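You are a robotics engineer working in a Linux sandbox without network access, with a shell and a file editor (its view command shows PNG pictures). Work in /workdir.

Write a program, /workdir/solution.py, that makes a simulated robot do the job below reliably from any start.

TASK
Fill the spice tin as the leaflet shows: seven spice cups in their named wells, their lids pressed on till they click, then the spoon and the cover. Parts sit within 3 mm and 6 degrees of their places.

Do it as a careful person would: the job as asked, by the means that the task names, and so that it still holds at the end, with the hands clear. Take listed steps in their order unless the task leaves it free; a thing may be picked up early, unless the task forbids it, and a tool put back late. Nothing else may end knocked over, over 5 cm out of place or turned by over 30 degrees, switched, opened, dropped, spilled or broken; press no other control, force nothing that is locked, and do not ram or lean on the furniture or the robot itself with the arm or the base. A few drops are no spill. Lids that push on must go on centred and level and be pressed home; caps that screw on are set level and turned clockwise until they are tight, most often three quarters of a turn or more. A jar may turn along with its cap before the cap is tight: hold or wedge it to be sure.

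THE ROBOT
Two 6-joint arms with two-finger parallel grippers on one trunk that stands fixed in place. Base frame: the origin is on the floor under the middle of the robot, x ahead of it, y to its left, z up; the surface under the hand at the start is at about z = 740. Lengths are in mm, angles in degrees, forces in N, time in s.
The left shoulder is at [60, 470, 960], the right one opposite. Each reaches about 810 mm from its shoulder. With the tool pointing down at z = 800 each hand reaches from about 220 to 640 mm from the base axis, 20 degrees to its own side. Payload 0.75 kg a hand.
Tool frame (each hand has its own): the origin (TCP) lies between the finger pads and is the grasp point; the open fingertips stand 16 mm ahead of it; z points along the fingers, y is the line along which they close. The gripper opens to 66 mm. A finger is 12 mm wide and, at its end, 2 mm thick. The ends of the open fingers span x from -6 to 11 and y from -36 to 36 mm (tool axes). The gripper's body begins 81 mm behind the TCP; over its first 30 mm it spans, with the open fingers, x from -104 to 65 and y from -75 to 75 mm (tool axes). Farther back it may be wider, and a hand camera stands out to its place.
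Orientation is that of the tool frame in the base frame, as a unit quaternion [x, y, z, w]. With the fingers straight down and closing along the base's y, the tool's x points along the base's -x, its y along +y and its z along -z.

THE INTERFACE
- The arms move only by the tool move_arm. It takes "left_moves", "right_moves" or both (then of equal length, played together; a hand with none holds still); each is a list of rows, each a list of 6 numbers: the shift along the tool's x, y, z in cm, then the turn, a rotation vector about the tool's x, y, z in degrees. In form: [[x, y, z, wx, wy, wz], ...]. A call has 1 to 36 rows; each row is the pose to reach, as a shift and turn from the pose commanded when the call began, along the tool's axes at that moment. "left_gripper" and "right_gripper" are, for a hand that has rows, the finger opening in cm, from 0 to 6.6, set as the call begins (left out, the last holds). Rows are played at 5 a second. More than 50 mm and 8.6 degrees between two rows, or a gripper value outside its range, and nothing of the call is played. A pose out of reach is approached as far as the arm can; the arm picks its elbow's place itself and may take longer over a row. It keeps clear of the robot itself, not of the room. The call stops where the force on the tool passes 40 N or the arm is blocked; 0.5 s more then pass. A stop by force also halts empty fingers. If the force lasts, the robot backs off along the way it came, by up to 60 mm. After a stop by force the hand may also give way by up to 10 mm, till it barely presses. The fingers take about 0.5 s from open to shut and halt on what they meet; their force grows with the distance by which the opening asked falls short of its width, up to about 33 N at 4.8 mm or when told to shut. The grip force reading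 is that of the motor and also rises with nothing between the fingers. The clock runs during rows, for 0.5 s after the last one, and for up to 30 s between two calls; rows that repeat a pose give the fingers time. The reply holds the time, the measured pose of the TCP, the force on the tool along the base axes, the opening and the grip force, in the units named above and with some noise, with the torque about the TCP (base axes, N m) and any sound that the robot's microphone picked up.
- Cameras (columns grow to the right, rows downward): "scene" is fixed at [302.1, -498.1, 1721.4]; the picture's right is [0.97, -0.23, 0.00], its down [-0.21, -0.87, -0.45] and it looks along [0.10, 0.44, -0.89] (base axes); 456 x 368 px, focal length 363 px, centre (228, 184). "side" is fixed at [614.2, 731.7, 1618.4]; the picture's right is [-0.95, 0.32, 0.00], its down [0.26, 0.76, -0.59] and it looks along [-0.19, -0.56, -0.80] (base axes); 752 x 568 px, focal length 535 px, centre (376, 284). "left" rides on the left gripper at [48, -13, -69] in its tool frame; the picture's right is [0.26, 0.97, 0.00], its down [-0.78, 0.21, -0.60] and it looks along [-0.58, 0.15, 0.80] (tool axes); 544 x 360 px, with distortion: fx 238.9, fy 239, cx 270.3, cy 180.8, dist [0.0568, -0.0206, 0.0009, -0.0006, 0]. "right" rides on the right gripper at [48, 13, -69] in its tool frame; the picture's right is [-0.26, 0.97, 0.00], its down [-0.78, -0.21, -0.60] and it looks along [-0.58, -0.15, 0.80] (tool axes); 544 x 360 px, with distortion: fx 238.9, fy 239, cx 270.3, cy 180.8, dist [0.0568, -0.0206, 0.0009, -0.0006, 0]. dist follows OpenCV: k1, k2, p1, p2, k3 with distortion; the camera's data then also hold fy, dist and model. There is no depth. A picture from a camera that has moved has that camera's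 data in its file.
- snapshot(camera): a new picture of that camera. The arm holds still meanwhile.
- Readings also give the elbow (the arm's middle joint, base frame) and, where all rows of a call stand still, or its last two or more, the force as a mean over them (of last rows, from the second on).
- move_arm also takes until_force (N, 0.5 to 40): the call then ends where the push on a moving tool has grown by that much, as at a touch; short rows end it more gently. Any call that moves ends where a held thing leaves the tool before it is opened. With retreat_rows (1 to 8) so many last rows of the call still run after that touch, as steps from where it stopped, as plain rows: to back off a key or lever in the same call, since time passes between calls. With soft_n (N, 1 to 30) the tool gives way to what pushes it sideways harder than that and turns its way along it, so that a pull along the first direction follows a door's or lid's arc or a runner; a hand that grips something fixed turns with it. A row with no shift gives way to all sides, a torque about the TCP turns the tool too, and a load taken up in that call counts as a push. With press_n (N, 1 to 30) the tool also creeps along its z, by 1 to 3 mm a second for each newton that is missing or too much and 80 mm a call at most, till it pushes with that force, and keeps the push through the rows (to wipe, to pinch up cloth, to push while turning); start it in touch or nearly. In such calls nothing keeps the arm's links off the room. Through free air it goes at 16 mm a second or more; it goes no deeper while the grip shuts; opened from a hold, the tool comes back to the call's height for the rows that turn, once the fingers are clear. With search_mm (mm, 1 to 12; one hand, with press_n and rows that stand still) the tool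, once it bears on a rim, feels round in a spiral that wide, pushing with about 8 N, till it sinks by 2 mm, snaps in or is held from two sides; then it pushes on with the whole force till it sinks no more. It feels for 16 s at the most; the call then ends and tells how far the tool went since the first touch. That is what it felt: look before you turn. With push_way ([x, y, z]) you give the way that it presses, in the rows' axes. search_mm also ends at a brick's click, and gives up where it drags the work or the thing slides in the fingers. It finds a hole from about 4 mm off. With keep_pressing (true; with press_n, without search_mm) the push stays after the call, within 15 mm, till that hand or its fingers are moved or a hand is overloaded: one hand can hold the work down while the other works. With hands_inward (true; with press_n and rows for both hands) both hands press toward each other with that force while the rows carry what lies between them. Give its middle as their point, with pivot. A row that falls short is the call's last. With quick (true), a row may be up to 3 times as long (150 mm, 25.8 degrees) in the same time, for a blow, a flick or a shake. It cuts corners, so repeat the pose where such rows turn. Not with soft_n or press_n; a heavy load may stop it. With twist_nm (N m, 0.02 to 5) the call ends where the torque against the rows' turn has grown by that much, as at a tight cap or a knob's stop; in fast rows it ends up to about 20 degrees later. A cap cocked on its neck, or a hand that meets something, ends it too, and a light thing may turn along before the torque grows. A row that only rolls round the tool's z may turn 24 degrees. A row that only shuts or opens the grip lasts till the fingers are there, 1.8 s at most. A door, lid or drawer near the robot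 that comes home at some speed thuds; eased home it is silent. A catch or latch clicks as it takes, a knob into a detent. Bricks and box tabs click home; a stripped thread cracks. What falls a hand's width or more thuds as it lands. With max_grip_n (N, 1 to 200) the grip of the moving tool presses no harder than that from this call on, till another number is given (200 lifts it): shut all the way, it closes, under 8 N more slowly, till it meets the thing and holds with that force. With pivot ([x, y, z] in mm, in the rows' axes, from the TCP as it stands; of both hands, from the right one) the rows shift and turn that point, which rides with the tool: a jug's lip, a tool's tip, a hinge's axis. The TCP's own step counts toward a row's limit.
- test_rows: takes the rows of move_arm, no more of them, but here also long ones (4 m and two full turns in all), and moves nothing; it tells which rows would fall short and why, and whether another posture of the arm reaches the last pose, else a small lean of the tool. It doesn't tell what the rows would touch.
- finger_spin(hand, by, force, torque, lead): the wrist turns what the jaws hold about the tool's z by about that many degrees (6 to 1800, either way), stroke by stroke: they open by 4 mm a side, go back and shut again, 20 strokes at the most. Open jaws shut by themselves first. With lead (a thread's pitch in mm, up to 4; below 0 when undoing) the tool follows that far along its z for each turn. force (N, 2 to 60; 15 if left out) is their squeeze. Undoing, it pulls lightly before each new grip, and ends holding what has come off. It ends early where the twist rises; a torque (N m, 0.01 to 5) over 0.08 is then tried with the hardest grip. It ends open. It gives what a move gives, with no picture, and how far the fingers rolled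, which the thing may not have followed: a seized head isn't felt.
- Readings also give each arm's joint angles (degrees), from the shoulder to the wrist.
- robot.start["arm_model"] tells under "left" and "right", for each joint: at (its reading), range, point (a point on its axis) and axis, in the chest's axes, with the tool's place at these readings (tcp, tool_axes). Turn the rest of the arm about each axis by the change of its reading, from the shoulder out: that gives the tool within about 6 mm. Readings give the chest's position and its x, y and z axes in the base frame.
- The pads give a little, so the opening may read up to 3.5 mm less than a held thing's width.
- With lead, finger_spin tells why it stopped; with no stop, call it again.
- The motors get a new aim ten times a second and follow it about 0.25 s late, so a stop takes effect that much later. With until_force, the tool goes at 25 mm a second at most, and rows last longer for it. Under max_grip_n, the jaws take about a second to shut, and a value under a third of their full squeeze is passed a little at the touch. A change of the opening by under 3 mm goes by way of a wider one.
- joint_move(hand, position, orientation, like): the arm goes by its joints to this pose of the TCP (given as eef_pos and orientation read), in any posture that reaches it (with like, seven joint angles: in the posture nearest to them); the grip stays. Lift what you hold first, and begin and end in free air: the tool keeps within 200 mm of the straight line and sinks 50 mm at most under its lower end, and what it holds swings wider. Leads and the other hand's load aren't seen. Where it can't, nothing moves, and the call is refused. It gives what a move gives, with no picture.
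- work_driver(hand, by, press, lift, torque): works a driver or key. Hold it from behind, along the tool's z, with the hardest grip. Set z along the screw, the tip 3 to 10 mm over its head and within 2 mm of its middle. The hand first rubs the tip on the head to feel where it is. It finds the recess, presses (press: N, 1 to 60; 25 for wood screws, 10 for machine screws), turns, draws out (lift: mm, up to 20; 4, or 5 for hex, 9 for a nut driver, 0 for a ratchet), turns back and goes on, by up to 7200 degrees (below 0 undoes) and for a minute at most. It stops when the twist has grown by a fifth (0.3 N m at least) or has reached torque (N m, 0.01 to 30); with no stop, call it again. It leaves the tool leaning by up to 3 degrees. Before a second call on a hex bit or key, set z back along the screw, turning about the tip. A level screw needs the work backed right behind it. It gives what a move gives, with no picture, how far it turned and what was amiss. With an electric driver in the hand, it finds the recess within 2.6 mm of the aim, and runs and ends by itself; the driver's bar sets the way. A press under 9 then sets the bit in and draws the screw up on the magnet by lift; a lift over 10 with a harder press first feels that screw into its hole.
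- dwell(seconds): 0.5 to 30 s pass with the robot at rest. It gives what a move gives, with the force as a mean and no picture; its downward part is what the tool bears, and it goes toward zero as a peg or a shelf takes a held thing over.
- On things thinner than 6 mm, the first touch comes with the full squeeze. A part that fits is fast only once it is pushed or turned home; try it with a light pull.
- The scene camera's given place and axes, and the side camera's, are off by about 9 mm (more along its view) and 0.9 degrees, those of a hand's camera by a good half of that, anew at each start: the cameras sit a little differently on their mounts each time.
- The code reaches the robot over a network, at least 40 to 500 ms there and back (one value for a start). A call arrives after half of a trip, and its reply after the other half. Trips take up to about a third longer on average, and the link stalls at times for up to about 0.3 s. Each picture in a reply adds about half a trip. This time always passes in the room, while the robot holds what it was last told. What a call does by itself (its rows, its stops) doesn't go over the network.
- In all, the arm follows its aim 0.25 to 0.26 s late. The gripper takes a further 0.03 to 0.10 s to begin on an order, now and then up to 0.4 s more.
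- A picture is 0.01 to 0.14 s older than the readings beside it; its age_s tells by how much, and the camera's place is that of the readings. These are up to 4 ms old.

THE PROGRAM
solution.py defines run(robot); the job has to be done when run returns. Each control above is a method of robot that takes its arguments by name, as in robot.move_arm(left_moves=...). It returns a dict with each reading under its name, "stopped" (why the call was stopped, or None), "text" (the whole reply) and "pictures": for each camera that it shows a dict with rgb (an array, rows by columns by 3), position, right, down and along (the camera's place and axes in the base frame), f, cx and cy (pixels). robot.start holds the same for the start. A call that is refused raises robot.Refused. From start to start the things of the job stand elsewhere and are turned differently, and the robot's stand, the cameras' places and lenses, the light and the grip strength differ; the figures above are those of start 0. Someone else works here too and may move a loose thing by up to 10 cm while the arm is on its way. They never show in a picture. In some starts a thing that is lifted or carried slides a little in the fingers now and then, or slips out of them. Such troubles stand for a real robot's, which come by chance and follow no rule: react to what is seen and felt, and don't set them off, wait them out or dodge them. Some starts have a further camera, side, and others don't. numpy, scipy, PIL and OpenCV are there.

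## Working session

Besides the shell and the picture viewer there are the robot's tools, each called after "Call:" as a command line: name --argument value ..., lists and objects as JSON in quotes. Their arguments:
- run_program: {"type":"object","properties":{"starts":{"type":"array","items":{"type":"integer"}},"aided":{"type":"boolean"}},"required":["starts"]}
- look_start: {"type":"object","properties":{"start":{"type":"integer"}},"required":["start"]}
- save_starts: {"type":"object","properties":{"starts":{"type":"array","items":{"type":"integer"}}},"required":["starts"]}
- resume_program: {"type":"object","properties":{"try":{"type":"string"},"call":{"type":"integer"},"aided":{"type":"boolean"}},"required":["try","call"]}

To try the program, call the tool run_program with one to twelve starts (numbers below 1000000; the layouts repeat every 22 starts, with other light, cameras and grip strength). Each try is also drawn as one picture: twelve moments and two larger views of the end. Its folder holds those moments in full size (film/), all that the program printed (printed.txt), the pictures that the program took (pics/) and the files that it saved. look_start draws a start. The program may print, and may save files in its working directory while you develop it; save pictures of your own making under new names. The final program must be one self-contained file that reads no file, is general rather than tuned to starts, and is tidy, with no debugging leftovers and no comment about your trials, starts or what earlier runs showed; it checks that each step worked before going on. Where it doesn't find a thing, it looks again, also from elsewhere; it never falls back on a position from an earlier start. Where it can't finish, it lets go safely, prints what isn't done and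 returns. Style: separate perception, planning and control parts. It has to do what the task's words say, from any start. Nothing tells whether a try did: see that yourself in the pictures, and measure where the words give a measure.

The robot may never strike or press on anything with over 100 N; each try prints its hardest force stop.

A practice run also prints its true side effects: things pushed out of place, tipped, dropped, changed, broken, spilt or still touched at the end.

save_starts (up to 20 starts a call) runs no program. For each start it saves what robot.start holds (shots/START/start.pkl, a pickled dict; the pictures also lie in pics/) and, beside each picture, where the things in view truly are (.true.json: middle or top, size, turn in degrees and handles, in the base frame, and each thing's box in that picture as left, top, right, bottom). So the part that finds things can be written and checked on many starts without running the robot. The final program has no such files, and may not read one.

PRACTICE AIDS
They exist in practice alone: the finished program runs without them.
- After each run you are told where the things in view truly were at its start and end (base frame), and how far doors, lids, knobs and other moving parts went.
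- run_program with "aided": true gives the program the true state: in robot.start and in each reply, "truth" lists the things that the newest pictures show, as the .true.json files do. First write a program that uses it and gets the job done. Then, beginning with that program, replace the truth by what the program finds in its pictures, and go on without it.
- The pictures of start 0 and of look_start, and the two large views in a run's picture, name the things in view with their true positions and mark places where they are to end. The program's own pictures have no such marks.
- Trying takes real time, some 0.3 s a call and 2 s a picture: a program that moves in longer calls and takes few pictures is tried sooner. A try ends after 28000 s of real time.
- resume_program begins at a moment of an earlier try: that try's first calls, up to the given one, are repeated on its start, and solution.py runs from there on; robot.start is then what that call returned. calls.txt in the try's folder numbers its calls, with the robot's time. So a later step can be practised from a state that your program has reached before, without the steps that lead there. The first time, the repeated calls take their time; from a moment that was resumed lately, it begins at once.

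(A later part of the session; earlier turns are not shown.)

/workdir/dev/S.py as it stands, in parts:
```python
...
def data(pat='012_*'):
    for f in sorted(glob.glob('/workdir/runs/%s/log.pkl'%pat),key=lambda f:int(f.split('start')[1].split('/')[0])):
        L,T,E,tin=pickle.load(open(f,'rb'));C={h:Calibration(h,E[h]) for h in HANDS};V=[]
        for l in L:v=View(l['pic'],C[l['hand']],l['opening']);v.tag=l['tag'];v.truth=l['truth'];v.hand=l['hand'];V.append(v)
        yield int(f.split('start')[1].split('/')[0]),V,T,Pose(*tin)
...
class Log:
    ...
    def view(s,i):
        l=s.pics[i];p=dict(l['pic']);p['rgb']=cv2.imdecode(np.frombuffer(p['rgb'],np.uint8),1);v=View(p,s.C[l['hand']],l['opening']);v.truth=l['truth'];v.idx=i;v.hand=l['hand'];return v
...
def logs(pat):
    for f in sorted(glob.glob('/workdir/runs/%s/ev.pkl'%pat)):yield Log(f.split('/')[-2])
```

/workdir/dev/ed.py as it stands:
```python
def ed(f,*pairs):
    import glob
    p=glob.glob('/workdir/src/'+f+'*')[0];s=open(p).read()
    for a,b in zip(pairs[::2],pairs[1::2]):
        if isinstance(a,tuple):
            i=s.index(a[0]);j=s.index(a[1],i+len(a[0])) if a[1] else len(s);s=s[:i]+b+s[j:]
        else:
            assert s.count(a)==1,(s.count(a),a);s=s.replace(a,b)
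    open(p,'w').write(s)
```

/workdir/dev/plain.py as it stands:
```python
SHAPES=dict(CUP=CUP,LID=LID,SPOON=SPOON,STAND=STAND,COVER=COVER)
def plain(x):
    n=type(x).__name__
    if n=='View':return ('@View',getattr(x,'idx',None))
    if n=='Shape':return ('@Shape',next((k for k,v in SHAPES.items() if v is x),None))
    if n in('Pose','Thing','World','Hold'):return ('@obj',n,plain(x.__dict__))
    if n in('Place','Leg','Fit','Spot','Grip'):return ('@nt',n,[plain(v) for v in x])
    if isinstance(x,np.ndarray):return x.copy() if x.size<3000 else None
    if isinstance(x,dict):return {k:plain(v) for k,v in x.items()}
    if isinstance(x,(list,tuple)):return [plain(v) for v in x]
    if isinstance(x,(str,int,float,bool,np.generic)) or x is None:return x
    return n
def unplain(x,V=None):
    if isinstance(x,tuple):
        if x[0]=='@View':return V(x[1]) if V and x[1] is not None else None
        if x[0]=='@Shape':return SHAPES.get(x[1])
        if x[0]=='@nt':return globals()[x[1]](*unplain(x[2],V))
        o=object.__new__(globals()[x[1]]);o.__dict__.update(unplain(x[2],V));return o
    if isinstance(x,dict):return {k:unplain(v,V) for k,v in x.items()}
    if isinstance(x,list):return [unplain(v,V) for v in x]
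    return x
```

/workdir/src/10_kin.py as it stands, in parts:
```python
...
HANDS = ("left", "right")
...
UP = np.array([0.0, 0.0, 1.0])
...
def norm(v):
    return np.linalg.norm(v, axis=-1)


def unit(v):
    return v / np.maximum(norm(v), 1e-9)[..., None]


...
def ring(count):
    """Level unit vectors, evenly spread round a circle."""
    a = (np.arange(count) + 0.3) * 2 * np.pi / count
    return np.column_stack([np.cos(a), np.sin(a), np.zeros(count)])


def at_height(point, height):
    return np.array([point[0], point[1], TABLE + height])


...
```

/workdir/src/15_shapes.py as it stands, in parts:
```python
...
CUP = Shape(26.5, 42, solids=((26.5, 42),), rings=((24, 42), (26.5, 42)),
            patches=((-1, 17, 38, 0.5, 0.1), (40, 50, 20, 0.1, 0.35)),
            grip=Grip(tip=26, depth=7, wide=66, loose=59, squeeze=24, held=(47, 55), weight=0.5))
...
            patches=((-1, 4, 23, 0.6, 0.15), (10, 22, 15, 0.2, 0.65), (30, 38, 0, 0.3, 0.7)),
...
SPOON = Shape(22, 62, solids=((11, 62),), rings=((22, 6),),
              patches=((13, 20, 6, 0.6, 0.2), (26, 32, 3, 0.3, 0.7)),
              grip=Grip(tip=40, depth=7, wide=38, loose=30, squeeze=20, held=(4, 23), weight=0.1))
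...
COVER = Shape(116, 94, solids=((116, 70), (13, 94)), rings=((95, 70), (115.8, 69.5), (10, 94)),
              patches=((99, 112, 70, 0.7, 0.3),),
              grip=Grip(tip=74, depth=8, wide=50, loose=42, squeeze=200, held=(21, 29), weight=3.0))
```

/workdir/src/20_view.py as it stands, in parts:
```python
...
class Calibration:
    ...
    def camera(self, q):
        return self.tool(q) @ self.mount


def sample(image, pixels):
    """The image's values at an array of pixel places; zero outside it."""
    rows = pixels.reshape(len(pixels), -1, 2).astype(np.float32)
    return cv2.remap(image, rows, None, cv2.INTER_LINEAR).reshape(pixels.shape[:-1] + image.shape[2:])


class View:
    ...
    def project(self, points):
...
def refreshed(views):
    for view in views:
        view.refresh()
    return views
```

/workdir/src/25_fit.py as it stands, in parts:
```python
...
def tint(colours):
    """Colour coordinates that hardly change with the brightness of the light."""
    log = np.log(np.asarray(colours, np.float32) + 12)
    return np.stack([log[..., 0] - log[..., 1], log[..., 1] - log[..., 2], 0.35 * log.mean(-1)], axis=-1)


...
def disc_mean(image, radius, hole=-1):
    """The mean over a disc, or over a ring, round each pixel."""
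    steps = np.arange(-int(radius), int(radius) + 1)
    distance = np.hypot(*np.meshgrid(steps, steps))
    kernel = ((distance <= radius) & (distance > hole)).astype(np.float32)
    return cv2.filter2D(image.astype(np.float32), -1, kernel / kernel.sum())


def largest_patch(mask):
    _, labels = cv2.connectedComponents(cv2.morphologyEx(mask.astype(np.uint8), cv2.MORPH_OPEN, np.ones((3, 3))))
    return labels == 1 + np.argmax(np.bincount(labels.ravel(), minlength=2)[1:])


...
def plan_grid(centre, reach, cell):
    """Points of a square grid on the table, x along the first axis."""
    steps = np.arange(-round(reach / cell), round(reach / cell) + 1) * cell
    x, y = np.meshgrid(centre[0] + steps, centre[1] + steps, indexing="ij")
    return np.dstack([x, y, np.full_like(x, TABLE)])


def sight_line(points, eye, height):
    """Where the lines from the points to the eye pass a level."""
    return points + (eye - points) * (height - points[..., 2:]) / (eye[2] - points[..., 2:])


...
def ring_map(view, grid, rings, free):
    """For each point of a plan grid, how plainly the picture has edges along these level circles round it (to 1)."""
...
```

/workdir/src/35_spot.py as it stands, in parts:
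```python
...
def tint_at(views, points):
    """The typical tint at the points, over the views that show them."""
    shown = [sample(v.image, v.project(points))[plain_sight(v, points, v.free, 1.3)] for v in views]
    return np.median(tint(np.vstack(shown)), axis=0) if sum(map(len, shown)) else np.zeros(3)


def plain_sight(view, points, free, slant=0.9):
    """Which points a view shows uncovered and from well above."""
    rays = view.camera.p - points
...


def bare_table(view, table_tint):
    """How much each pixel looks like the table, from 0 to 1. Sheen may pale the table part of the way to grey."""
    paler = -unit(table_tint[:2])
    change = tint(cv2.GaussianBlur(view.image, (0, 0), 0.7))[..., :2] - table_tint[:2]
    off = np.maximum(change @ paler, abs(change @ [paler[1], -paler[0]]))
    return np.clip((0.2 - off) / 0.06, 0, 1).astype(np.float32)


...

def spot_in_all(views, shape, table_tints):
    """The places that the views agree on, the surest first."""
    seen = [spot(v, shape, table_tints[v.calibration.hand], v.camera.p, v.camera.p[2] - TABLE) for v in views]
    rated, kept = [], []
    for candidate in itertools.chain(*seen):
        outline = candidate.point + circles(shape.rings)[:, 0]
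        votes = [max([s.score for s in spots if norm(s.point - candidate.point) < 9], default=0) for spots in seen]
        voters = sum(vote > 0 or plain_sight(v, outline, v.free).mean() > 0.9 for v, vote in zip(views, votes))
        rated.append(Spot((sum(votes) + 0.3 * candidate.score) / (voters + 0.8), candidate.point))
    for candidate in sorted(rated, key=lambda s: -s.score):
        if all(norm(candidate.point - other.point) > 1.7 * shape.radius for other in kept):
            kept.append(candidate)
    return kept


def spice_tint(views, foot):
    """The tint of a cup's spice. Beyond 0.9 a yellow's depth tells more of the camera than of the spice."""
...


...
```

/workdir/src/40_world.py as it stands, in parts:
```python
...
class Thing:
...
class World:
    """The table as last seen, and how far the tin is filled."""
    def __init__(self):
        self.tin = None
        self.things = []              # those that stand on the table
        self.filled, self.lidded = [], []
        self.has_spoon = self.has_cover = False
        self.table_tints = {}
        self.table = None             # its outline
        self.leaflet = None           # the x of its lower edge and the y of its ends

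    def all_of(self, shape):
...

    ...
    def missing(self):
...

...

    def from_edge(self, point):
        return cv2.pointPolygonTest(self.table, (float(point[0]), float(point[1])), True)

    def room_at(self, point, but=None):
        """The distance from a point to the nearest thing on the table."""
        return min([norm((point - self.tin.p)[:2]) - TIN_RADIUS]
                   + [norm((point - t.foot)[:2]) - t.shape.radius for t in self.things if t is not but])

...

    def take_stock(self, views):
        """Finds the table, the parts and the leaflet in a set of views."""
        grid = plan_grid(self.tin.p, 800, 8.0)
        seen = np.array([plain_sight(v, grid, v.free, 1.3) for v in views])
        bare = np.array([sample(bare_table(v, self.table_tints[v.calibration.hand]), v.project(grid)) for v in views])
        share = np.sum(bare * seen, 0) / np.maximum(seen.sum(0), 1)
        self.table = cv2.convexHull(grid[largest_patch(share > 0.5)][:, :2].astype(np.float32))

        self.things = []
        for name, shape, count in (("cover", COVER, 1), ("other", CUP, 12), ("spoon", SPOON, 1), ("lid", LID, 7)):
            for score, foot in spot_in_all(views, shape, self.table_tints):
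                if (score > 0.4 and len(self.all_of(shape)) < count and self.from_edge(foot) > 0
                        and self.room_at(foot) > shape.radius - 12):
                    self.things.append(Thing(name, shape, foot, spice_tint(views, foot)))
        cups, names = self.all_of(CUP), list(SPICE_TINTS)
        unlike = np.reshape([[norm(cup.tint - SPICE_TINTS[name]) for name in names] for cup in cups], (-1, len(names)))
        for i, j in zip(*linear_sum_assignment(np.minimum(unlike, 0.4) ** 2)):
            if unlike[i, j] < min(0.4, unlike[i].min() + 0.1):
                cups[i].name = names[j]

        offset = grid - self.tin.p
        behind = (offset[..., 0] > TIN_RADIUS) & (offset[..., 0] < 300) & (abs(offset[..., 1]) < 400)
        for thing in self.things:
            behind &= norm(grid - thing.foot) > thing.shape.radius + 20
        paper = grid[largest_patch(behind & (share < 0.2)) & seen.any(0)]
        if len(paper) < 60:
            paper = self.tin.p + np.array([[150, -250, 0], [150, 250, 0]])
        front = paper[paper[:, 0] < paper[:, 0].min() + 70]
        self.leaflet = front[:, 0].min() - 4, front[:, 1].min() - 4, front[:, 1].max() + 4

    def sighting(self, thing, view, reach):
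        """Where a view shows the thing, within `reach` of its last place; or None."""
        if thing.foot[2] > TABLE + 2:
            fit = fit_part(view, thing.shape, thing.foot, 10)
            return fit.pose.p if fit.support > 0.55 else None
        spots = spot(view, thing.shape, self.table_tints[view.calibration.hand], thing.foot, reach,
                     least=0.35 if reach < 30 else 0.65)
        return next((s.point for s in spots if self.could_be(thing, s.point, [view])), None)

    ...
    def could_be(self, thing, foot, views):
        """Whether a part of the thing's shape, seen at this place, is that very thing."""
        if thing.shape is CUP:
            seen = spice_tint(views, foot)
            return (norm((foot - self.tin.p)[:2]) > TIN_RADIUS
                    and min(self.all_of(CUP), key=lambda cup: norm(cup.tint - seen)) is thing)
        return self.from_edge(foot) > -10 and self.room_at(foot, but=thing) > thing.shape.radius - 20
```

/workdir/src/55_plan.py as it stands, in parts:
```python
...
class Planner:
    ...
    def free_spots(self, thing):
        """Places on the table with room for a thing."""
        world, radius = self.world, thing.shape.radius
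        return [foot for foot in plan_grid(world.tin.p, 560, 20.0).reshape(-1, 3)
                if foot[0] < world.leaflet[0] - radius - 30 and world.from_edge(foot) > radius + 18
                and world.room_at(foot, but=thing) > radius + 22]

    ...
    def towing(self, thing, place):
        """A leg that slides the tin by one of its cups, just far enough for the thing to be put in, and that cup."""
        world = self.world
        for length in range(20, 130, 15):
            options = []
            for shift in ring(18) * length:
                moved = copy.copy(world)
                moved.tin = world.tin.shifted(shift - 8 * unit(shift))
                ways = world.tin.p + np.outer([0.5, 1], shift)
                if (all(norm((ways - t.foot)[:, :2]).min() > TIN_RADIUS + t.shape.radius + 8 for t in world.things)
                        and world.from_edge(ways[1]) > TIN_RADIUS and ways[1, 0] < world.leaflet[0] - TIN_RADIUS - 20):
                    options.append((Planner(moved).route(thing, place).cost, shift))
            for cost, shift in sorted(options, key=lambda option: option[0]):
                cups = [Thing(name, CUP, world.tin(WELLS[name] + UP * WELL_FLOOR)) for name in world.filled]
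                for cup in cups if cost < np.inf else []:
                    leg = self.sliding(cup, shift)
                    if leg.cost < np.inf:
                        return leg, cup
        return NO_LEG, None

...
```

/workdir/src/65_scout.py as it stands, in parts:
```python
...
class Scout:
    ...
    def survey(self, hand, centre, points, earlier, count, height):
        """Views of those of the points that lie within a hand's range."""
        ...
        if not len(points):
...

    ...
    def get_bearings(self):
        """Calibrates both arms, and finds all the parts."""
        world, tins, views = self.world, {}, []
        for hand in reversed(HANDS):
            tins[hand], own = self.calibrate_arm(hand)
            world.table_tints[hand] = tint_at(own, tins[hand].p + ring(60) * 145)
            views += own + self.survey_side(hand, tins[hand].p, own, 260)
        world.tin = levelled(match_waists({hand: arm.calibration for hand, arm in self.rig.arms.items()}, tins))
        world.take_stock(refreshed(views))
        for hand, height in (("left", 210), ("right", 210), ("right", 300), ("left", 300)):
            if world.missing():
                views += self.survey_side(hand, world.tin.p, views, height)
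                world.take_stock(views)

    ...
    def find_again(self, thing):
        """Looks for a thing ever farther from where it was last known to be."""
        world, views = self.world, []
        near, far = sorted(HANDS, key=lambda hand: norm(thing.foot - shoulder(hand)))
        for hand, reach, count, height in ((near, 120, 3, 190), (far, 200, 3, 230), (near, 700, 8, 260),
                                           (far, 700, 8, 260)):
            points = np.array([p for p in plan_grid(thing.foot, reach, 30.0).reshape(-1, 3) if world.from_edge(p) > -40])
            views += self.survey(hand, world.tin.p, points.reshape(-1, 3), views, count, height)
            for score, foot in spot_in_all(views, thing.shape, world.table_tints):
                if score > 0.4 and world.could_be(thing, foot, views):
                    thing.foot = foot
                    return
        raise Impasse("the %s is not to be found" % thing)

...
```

View /workdir/tmp/a.png

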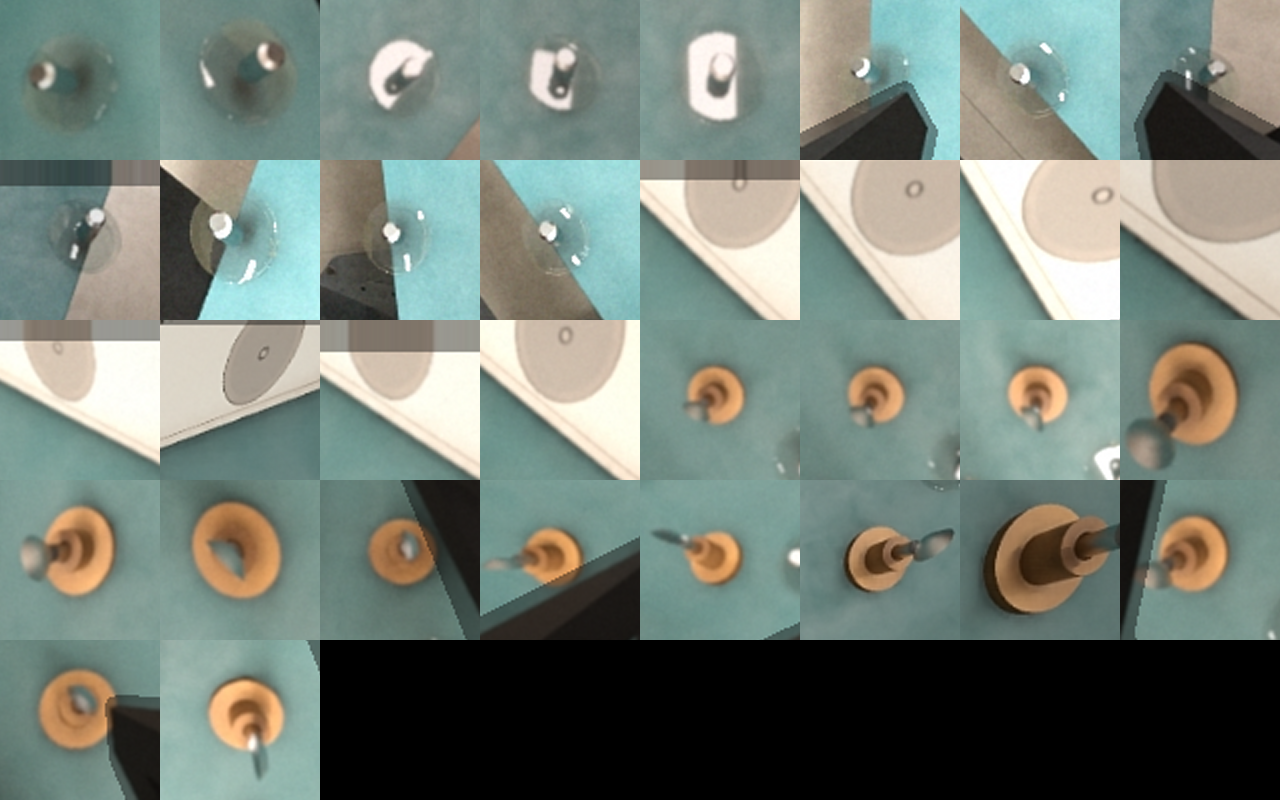

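```bash
cd /workdir/dev; python - <<'E'
from ed import ed
ed('35',('def bare_table(','def spot_in_all'),'''class Table:
    """The table top: its tint in each hand's camera, and its outline."""

    def __init__(self, tints, views, centre):
        self.tints, self.grid = tints, plan_grid(centre, 800, 8.0)
        seen = np.array([plain_sight(view, self.grid, view.free, 1.3) for view in views])
        bare = np.array([sample(self.bare(view), view.project(self.grid)) for view in views])
        self.seen, self.bare_share = seen.any(0), np.sum(bare * seen, 0) / np.maximum(seen.sum(0), 1)
        points = self.grid[largest_patch(self.bare_share > 0.5)]
        self.outline = points[cv2.convexHull(points[:, :2].astype(np.float32), returnPoints=False).ravel()]

    def bare(self, view):
        """How much each pixel looks like the table, from 0 to 1. Sheen may pale the table part of the way to grey."""
        own = self.tints[view.calibration.hand][:2]
        paler, change = -unit(own), tint(cv2.GaussianBlur(view.image, (0, 0), 0.7))[..., :2] - own
        off = np.maximum(change @ paler, abs(change @ [paler[1], -paler[0]]))
        return np.clip((0.2 - off) / 0.06, 0, 1).astype(np.float32)

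    def backs(self, view, grid):
        """Which points of a level grid the view shows against the table."""
        corners = sight_line(self.outline, view.camera.p, grid[0, 0, 2]) - grid[0, 0]
        corners = np.round(corners[:, 1::-1] / (grid[1, 0, 0] - grid[0, 0, 0])).astype(np.int32)
        return cv2.fillPoly(np.zeros(grid.shape[:2], np.float32), [corners], 1)

    def from_edge(self, point):
        return cv2.pointPolygonTest(self.outline[:, :2].astype(np.float32), (float(point[0]), float(point[1])), True)


def spot(view, shape, table, around, reach, least=0.2):
    """The places within `reach` of a point where the view seems to show this shape standing on the table."""
    cell = np.clip(norm(view.camera.p - at_height(around, shape.rings[0][1])) / 260, 0.6, 1.3)
    grid, bare = plan_grid(around, reach + shape.radius + 25, cell), table.bare(view) * view.free
    score = ring_map(view, grid, shape.rings, view.free)
    for inner, outer, height, against, in_favour in shape.patches:
        pixels = view.project(grid + UP * height)
        counts = table.backs(view, grid + UP * height) if in_favour > against else 1
        seen, share = (disc_mean(sample(image, pixels) * counts, outer / cell, inner / cell)
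                       for image in (view.free, bare))
        score = score * np.clip((share / np.maximum(seen, 0.01) - against) / (in_favour - against), 0, 1)
    rays = view.camera.p - grid
    score *= (norm((grid - around)[..., :2]) < reach) & (norm(rays[..., :2]) < 1.1 * rays[..., 2])
    peaks = (score > least) & (score == maximum_filter(score, int(12 / cell)))
    return sorted((s for s in map(Spot, score[peaks], grid[peaks]) if table.from_edge(s.point) > -8),
                  key=lambda s: -s.score)


''','def spot_in_all(views, shape, table_tints)','def spot_in_all(views, shape, table)','table_tints[v.calibration.hand]','table')
ed('40',('        self.table_tints = {}','        self.leaflet = None'),'''        self.table = None
''',('    def from_edge(','    def room_at'),'',('    def take_stock(','        cups, names ='),'''    def take_stock(self, views, table_tints):
        """Finds the table, the parts and the leaflet in a set of views."""
        self.table, self.things = Table(table_tints, views, self.tin.p), []
        kinds = (("cover", COVER, 1, 0.35), ("other", CUP, 12, 0.6), ("spoon", SPOON, 1, 0.5), ("lid", LID, 7, 0.42))
        found = [(s, kind) for kind in kinds for s in spot_in_all(views, kind[1], self.table)]
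        for (score, foot), (name, shape, count, least) in sorted(found, key=lambda f: (f[1][1] is not COVER,
                                                                                       -f[0].score)):
            if score > least and len(self.all_of(shape)) < count and self.room_at(foot) > shape.radius - 12:
                self.things.append(Thing(name, shape, foot, spice_tint(views, foot)))
        self.name_cups()
        self.find_leaflet()

    def name_cups(self):
''','''        offset = grid - self.tin.p
''','''    def find_leaflet(self):
        """It stands behind the tin, where no table shows."""
        grid = self.table.grid
        offset = grid - self.tin.p
''','(share < 0.2)) & seen.any(0)]','(self.table.bare_share < 0.2)) & self.table.seen]',
('        spots = spot(view','        return next((s.point'),'''        spots = spot(view, thing.shape, self.table, thing.foot, reach, least=0.35 if reach < 30 else 0.65)
''','self.from_edge(foot) > -10 and self.room_at','self.room_at')
ed('55','world.from_edge(foot)','world.table.from_edge(foot)','world.from_edge(ways','world.table.from_edge(ways')
ed('65','world, tins, views = self.world, {}, []','world, tins, table_tints, views = self.world, {}, {}, []','world.table_tints[hand] =','table_tints[hand] =','take_stock(refreshed(views))','take_stock(refreshed(views), table_tints)','take_stock(views)','take_stock(views, table_tints)',
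('            points = np.array([p for p in plan_grid','            for score'),'''            points = plan_grid(thing.foot, reach, 30.0).reshape(-1, 3)
            points = points[[world.table.from_edge(point) > -40 for point in points]]
            views += self.survey(hand, world.tin.p, points, views, count, height)
''','world.table_tints):','world.table):')
E
cat > t20.py <<'E'
from S import *
cv2.setNumThreads(1)
def sets():
    if sys.argv[2]=='012':
        for n,V,T,tin in data():yield n,[v for v in V if v.tag in ('seek','survey','calib')],tin
    else:
        for L in logs(sys.argv[2]+'*'):
            e=next(e for e in L.ev if e['name']=='take_stock');yield L.name[9:],[L.view(i) for i in range(e['pic']+1)],unplain(e['world']).tin
import S
_s=S.spot_in_all;R={}
def sia(v,sh,t):R[sh]=_s(v,sh,t);return R[sh]
S.spot_in_all=sia
for n,V,tin in sets():
    w=World();w.tin=tin;w.take_stock(V,{h:tint_at([v for v in V if v.hand==h][:8],tin.p+ring(60)*145) for h in HANDS});o=[]
    for sh in (COVER,CUP,SPOON,LID):
        ok=[s for s,f in R[sh] if any(t.foot is f for t in w.things)];no=[s for s,f in R[sh] if not any(t.foot is f for t in w.things) and w.room_at(f)>sh.radius-12];bl=[s for s,f in R[sh] if w.room_at(f)<=sh.radius-12 and norm(f-tin.p)>130]
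        o.append('%d %.2f|%.2f(%.2f)'%(len(ok),min(ok,default=0),max(no,default=0),max(bl,default=0)))
    print(n,o,w.missing(),(np.array(w.leaflet)-tin.p[[0,1,1]]).round())
E
export OMP_NUM_THREADS=1 OPENBLAS_NUM_THREADS=1; (python t20.py 0 012 > ../tmp/o0 & python t20.py 1 016 > ../tmp/o1; wait; cat ../tmp/o0 ../tmp/o1)
```

```text
0 ['1 0.62|0.00(0.62)', '8 0.76|0.58(1.18)', '1 1.22|0.37(1.22)', '7 0.82|0.38(1.02)'] [] [ 156. -244.  180.]
2 ['1 0.96|0.18(0.96)', '9 0.76|0.31(0.96)', '1 1.00|0.24(1.00)', '7 0.69|0.40(0.96)'] [] [ 156. -196.  236.]
5 ['1 1.17|0.26(1.17)', '9 0.73|0.40(1.04)', '1 0.99|0.29(0.99)', '7 0.74|0.44(0.96)'] [] [ 180. -260.  164.]
8 ['1 0.86|0.00(0.86)', '8 0.67|0.52(0.98)', '1 1.12|0.37(1.12)', '7 0.68|0.54(1.04)'] ['coriander'] [ 172. -100.  324.]
10 ['1 0.96|0.00(0.96)', '7 0.62|0.56(0.90)', '1 1.01|0.35(1.01)', '7 0.42|0.33(0.96)'] ['cardamom', 'mustard'] [ 164. -196.  228.]
11 ['1 1.01|0.20(1.01)', '9 0.82|0.38(1.14)', '1 1.12|0.16(1.12)', '7 0.81|0.38(0.97)'] [] [ 204. -236.  188.]
15 ['1 1.11|0.00(1.11)', '9 0.69|0.35(1.10)', '1 1.09|0.19(1.09)', '7 0.84|0.35(1.02)'] [] [ 188. -180.  244.]
31 ['1 0.69|0.15(0.69)', '9 0.66|0.38(1.02)', '1 1.28|0.23(1.28)', '7 0.67|0.33(1.04)'] [] [ 180. -308.  140.]
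1 ['1 0.98|0.16(0.98)', '9 0.66|0.32(1.07)', '1 1.25|0.16(1.25)', '7 0.66|0.45(1.06)'] [] [ 180. -132.  300.]
10 ['1 0.84|0.00(0.84)', '8 0.63|0.53(0.92)', '1 0.95|0.47(0.95)', '7 0.46|0.39(1.01)'] [] [ 164. -196.  228.]
2 ['1 0.93|0.18(0.93)', '9 0.77|0.31(0.98)', '1 1.03|0.15(1.03)', '7 0.82|0.42(1.01)'] [] [ 156. -196.  228.]
3 ['1 0.64|0.16(0.64)', '9 0.62|0.41(1.05)', '1 1.03|0.26(1.03)', '7 0.67|0.47(1.00)'] [] [212. -92. 324.]
4 ['1 0.92|0.00(0.92)', '9 0.76|0.29(1.07)', '1 1.26|0.22(1.26)', '7 0.54|0.45(1.07)'] [] [ 172. -244.  180.]
5 ['1 0.82|0.27(0.82)', '9 0.78|0.30(1.20)', '1 1.09|0.20(1.09)', '7 0.77|0.42(1.03)'] [] [ 188. -260.  164.]
6 ['1 0.87|0.00(0.87)', '9 0.66|0.40(1.19)', '1 1.07|0.09(1.07)', '7 0.60|0.37(1.05)'] [] [ 164. -244.  180.]
8 ['1 0.84|0.16(0.84)', '9 0.65|0.32(1.00)', '1 1.20|0.15(1.20)', '7 0.70|0.43(0.98)'] [] [ 180. -100.  324.]
```

```bash
cd /workdir && wc -l src/*.py
```

```text
   15 src/00_head.py
  153 src/10_kin.py
   84 src/15_shapes.py
   81 src/20_view.py
  123 src/25_fit.py
  139 src/30_tin.py
  131 src/35_spot.py
  113 src/40_world.py
  100 src/50_paths.py
  222 src/55_plan.py
  140 src/60_arm.py
  118 src/65_scout.py
  241 src/70_job.py
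 1660 total
```

```bash
cd /workdir && cat src/00_head.py src/10_kin.py src/15_shapes.py src/20_view.py
```

```text
"""Fills the spice tin as its leaflet shows: seven cups, their lids, the spoon, the cover.

Lengths are in mm and angles in radians, unless a name says otherwise. Heights of things are counted from the table.
"""
import copy
import itertools
from collections import namedtuple
from dataclasses import dataclass

import cv2
import numpy as np
from scipy.ndimage import gaussian_filter1d, maximum_filter
from scipy.optimize import least_squares, linear_sum_assignment
from scipy.spatial.transform import Rotation


# ======================================================================================================================
# Geometry and the arm's kinematics
# ======================================================================================================================

HANDS = ("left", "right")
SIDE = {"left": 1.0, "right": -1.0}
UP = np.array([0.0, 0.0, 1.0])
DEG = np.pi / 180
TABLE = 740.0

UPPER_ARM, UPPER_ARM_BEND, FOREARM, HAND_LENGTH = 305.84, 11.22 * DEG, 300.0, 199.75
JOINT_LOW = np.array([-120, -70, 24, -150, 18, -171]) * DEG
JOINT_HIGH = np.array([120, 68, 168, 150, 122, 171]) * DEG
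STIFFNESS = np.array([43.0, 265.0, 227.0, 10.4, 37.0, 10.4]) * 1000      # N mm per radian


def rot_y(a):
    c, s = np.cos(a), np.sin(a)
    return np.array([[c, 0, s], [0, 1, 0], [-s, 0, c]])


def rot_z(a):
    c, s = np.cos(a), np.sin(a)
    return np.array([[c, -s, 0], [s, c, 0], [0, 0, 1]])


def rot(vector):
    return cv2.Rodrigues(np.asarray(vector, float))[0]


def rot_vector(matrix):
    return Rotation.from_matrix(matrix).as_rotvec()


def wrap(angle, period=2 * np.pi):
    return (angle + period / 2) % period - period / 2


def norm(v):
    return np.linalg.norm(v, axis=-1)


def unit(v):
    return v / np.maximum(norm(v), 1e-9)[..., None]


def bearing(v):
    return np.arctan2(v[1], v[0])


def heading(angle):
    return np.array([np.cos(angle), np.sin(angle), 0.0])


def ring(count):
    """Level unit vectors, evenly spread round a circle."""
    a = (np.arange(count) + 0.3) * 2 * np.pi / count
    return np.column_stack([np.cos(a), np.sin(a), np.zeros(count)])


def at_height(point, height):
    return np.array([point[0], point[1], TABLE + height])


class Pose:
    """A place p with axes R. `a @ b` chains two poses, and `a(points)` carries points out of a's frame."""

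    def __init__(self, p=(0, 0, 0), R=np.eye(3)):
        self.p, self.R = np.asarray(p, float), R

    def __matmul__(self, other):
        return Pose(self.p + self.R @ other.p, self.R @ other.R)

    def __call__(self, points):
        return np.asarray(points, float) @ self.R.T + self.p

    def inverse(self):
        return Pose(-self.R.T @ self.p, self.R.T)

    def shifted(self, by):
        return Pose(self.p + by, self.R)

    def nudged(self, x):
        """The pose after a shift x[:3] and a turn x[3:], both in its own axes."""
        return self @ Pose(x[:3], rot(x[3:]))

    def step_to(self, other):
        """The nudge that leads to the other pose."""
        return np.r_[self.R.T @ (other.p - self.p), rot_vector(self.R.T @ other.R)]


def levelled(pose):
    return Pose(at_height(pose.p, 0), rot_z(bearing(pose.R[:, 0])))


def tilt_of(pose):
    return np.arccos(min(pose.R[2, 2], 1))


def shoulder(hand):
    return np.array([60.0, 470.0 * SIDE[hand], 960.0])


def tool_axes(head, lean):
    """The fingers close along a level line and lean by `lean` toward the bearing `head`, the camera's side."""
    along = np.sin(lean) * heading(head) - np.cos(lean) * UP
    back = np.cos(lean) * heading(head) + np.sin(lean) * UP
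    return np.column_stack([back, np.cross(along, back), along])


def forward(hand, q):
    sign = -SIDE[hand]
    waist = rot_z(sign * q[0])
    forearm = waist @ rot_y(q[1] + q[2])
    tool = forearm @ rot_z(sign * q[3]) @ rot_y(q[4]) @ rot_z(sign * q[5])
    elbow = shoulder(hand) + waist @ rot_y(q[1] + UPPER_ARM_BEND)[:, 2] * UPPER_ARM
    return Pose(elbow + forearm[:, 2] * FOREARM + tool[:, 2] * HAND_LENGTH, tool)


def inverse(hand, pose):
    """The elbow-up joint angles for a tool pose. Beyond the reach the elbow comes out straight, below its limit."""
    sign = -SIDE[hand]
    wrist = pose.p - pose.R[:, 2] * HAND_LENGTH - shoulder(hand)
    cos_bend = np.clip((wrist @ wrist - UPPER_ARM ** 2 - FOREARM ** 2) / (2 * UPPER_ARM * FOREARM), -1, 1)
    bend = np.arccos(cos_bend)
    lift = np.arctan2(norm(wrist[:2]), wrist[2]) - np.arctan2(FOREARM * np.sin(bend), UPPER_ARM + FOREARM * cos_bend)
    m = (rot_z(bearing(wrist)) @ rot_y(lift + bend)).T @ pose.R
    return np.array([sign * bearing(wrist), lift - UPPER_ARM_BEND, bend + UPPER_ARM_BEND,
                     sign * np.arctan2(m[1, 2], m[0, 2]), np.arccos(np.clip(m[2, 2], -1, 1)),
                     sign * np.arctan2(m[2, 1], -m[2, 0])])


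def in_range(q):
    return bool(np.all(q > JOINT_LOW) and np.all(q < JOINT_HIGH))


def jacobian(hand, q, point=(0, 0, 0)):
    """How a point that rides with the tool moves with each joint."""
    return slopes(lambda angles: forward(hand, angles)(point), q)


def eased(steps):
    """Shares of a way, up to 1, that start and end gently and lie about 1 / steps apart at the most."""
    count = int(steps) + 1
    speed = np.minimum(np.minimum(np.arange(1, count + 3), np.arange(count + 2, 0, -1)), 3) if count > 1 else [1]
    return np.cumsum(speed) / np.sum(speed)


def slopes(function, x):
    """The Jacobian of a function, by small differences."""
    here = function(x)
    return np.column_stack([(function(x + e * 1e-5) - here) / 1e-5 for e in np.eye(len(x))])


# ======================================================================================================================
# The shapes of the hand and of the parts
# ======================================================================================================================

def finger_slice(z):
    """Points round a finger's cross-section, in the tool frame, with y counted outward from its pad."""
    half_width, thickness = 6 + (16 - z) * 0.215, 2 + (16 - z) * 0.41
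    return [[3 + k * half_width, y, z] for k in (-1, 0, 1) for y in (0, thickness)]


FINGER_ROOT = [[x, y, z] for x, y in ((-24, 0), (-24, 24), (24, 1), (30, 4), (30, 24)) for z in (-48, -60)]
FINGER_PARTS = (np.array(finger_slice(16) + finger_slice(-40)), np.array(finger_slice(-40) + FINGER_ROOT))
FINGER = np.array(sum((finger_slice(z) for z in (16, 12, 8, 4, 0, -5, -10, -18, -28, -40)), FINGER_ROOT))
HAND_BODY = np.array([[x, y, z] for x, z in ((-99, -96), (-108, -117), (-60, -113)) for y in (-21, 0, 21)]
                     + [[x, y, -81] for x in (-35, 0, 35) for y in (-75, -50, -25, 0, 25, 50, 75)]
                     + [[65, y, z] for y in (-35, 0, 35) for z in (-60, -100)], float)


def finger_edges(opening):
    """The four straight edges that outline the open fingers in the hand's camera."""
    lines = [np.linspace(*ends, 26) + [0, opening / 2, 0]
             for ends in (([9.0, 3.1, 12], [14.85, 18.9, -20]), ([-3.4, 0.15, 8], [-15.35, 3.45, -25]))]
    return np.vstack([np.stack([line[:-1], line[1:]], axis=1) * [1, side, 1] for line in lines for side in (-1, 1)])


def hand_points(opening):
    finger = FINGER + [0, opening / 2, 0]
    return np.vstack([finger, finger * [1, -1, 1], HAND_BODY])


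def circle(radius, height, centre=(0, 0, 0)):
    """The edge of a level circle, as pairs of points close together."""
    outward = ring(int(np.clip(radius * 1.5, 28, 150)))
    points = centre + outward * radius + UP * height
    return np.stack([points, points + 0.1 * np.cross(UP, outward)], axis=1)


def circles(rings, centre=(0, 0, 0)):
    return np.vstack([circle(radius, height, centre) for radius, height in rings])


def cylinder(radius, height):
    return np.vstack([ring(24) * radius, ring(24) * radius + UP * height])


# The wells in the leaflet's order, in the tin's frame, and the colours of their labels.
WELLS = {"garam masala": np.zeros(3), "cardamom": 68 * heading(120 * DEG), "chilli": 68 * heading(60 * DEG),
         "turmeric": 68 * heading(0), "mace": 68 * heading(300 * DEG), "coriander": 68 * heading(240 * DEG),
         "mustard": 68 * heading(180 * DEG)}
LABEL_COLOURS = {"garam masala": (138, 86, 65), "cardamom": (95, 148, 74), "chilli": (211, 72, 60),
                 "turmeric": (244, 198, 73), "mace": (240, 137, 73), "coriander": (217, 186, 135),
                 "mustard": (68, 62, 58)}
WOOD_COLOUR = (192, 144, 95)
SOCKET = np.array([0.0, -89.0, 0.0])
LABEL_RADIUS, WELL_RADIUS, WELL_FLOOR, WELL_TOP = 25.6, 27.5, 4.0, 16.0
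WELL_RINGS = ((WELL_RADIUS, WELL_TOP), (28.8, 17.8))
RIM_RINGS = ((108.7, 27.8), (110.9, 28.4))
SOCKET_RINGS = ((5.0, 38.7), (9.0, 40.0))

TIN_RADIUS, LID_SEAT = 116.0, 41.0

# How a part is held: the fingertips' height over its foot, how far behind the tips its middle lies, the openings to
# reach round it and to let it go, the squeeze (N), the openings that mean it is held, and its weight (N).
Grip = namedtuple("Grip", "tip depth wide loose squeeze held weight")

# A round part. `solids` are the (radius, height) of cylinders that enclose it, `rings` those of its plain edges.
# Each of the `patches` (inner radius, outer radius, height, a, b) speaks against the part where the share a of it
# looks like the table, and for it at the share b. The spoon is found by its stand, and measured from the stand's foot.
Shape = namedtuple("Shape", "radius height solids rings patches grip")
CUP = Shape(26.5, 42, solids=((26.5, 42),), rings=((24, 42), (26.5, 42)),
            patches=((-1, 17, 38, 0.5, 0.1), (40, 50, 20, 0.1, 0.35)),
            grip=Grip(tip=26, depth=7, wide=66, loose=59, squeeze=24, held=(47, 55), weight=0.5))
LID = Shape(27, 23, solids=((27, 8), (7.5, 23)), rings=((5.1, 23), (7, 20.5)),
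            patches=((-1, 4, 23, 0.6, 0.15), (10, 22, 15, 0.2, 0.65), (30, 38, 0, 0.3, 0.7)),
            grip=Grip(tip=8.5, depth=4.5, wide=34, loose=26, squeeze=26, held=(10.5, 15.5), weight=0.1))
SPOON = Shape(22, 62, solids=((11, 62),), rings=((22, 6),),
              patches=((13, 20, 6, 0.6, 0.2), (26, 32, 3, 0.3, 0.7)),
              grip=Grip(tip=40, depth=7, wide=38, loose=30, squeeze=20, held=(4, 23), weight=0.1))
STAND = SPOON._replace(height=25, solids=((22, 6), (11, 25)))
COVER = Shape(116, 94, solids=((116, 70), (13, 94)), rings=((95, 70), (115.8, 69.5), (10, 94)),
              patches=((99, 112, 70, 0.7, 0.3),),
              grip=Grip(tip=74, depth=8, wide=50, loose=42, squeeze=200, held=(21, 29), weight=3.0))


# ======================================================================================================================
# Perception: pictures from the hand cameras
# ======================================================================================================================

MOUNT = {"left": Pose([47.9, -12.55, -69.57], rot(np.radians([-31.133, -23.982, 72.428]))),
         "right": Pose([47.63, 12.25, -69.61], rot(np.radians([-25.67, -33.345, 100.792])))}


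class Calibration:
    """What an arm's readings leave out: an offset of each joint, and how the camera sits on its mount."""

    def __init__(self, hand, errors=np.zeros(12)):
        self.hand = hand
        self.set(errors)

    def set(self, errors):
        self.errors = np.array(errors)
        self.offset, self.mount = self.errors[:6], MOUNT[self.hand].nudged(self.errors[6:])

    def tool(self, q):
        return forward(self.hand, q + self.offset)

    def camera(self, q):
        return self.tool(q) @ self.mount


def sample(image, pixels):
    """The image's values at an array of pixel places; zero outside it."""
    rows = pixels.reshape(len(pixels), -1, 2).astype(np.float32)
    return cv2.remap(image, rows, None, cv2.INTER_LINEAR).reshape(pixels.shape[:-1] + image.shape[2:])


class View:
    """One picture of a hand camera. `free` marks the pixels that the fingers leave uncovered."""

    def __init__(self, picture, calibration, opening):
        self.calibration, self.opening = calibration, opening
        self.image = picture["rgb"].astype(np.float32)
        self.focal = np.array([picture["f"], picture.get("fy", picture["f"])])
        self.centre = np.array([picture["cx"], picture["cy"]])
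        self.distortion = picture.get("dist", np.zeros(5))
        axes = rot(rot_vector(np.column_stack([picture["right"], picture["down"], picture["along"]])))
        self.q = inverse(calibration.hand, Pose(picture["position"], axes) @ MOUNT[calibration.hand].inverse())
        self.refresh()

    def refresh(self):
        """Takes up the calibration as it now stands."""
        self.tool, self.camera = self.calibration.tool(self.q), self.calibration.camera(self.q)
        self.free = np.zeros(self.image.shape[:2], np.float32)
        self.free[2:-2, 2:-2] = 1
        for side, part in itertools.product((-1, 1), FINGER_PARTS):
            self.free = self.without(self.tool((part + [0, self.opening / 2, 0]) * [1, side, 1]))

    def foreseen_from(self, tool):
        """A stand-in for the view from another pose of the tool: the same lens and fingers."""
        view = copy.copy(self)
        view.q = inverse(self.calibration.hand, tool) - self.calibration.offset
        view.tool, view.camera = tool, tool @ self.calibration.mount
        return view

    def without(self, corners):
        """The free pixels, less those that a convex body with these corners covers."""
        hull = cv2.convexHull(np.clip(self.project(corners), -20000, 20000).round().astype(np.int32))
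        return cv2.polylines(cv2.fillConvexPoly(self.free.copy(), hull, 0), [hull], True, 0, 5)

    def project(self, points):
        seen = (points - self.camera.p) @ self.camera.R
        depth = np.maximum(seen[..., 2], 2)
        x, y = seen[..., 0] / depth, seen[..., 1] / depth
        k1, k2, p1, p2, k3 = self.distortion
        r2 = np.minimum(x * x + y * y, 2.2)
        gain = 1 + r2 * (k1 + r2 * (k2 + r2 * k3)) + 2 * np.clip(p1 * y + p2 * x, -0.1, 0.1)
        return np.stack([x * gain + p2 * r2, y * gain + p1 * r2], axis=-1) * self.focal + self.centre


def refreshed(views):
    for view in views:
        view.refresh()
    return views
```

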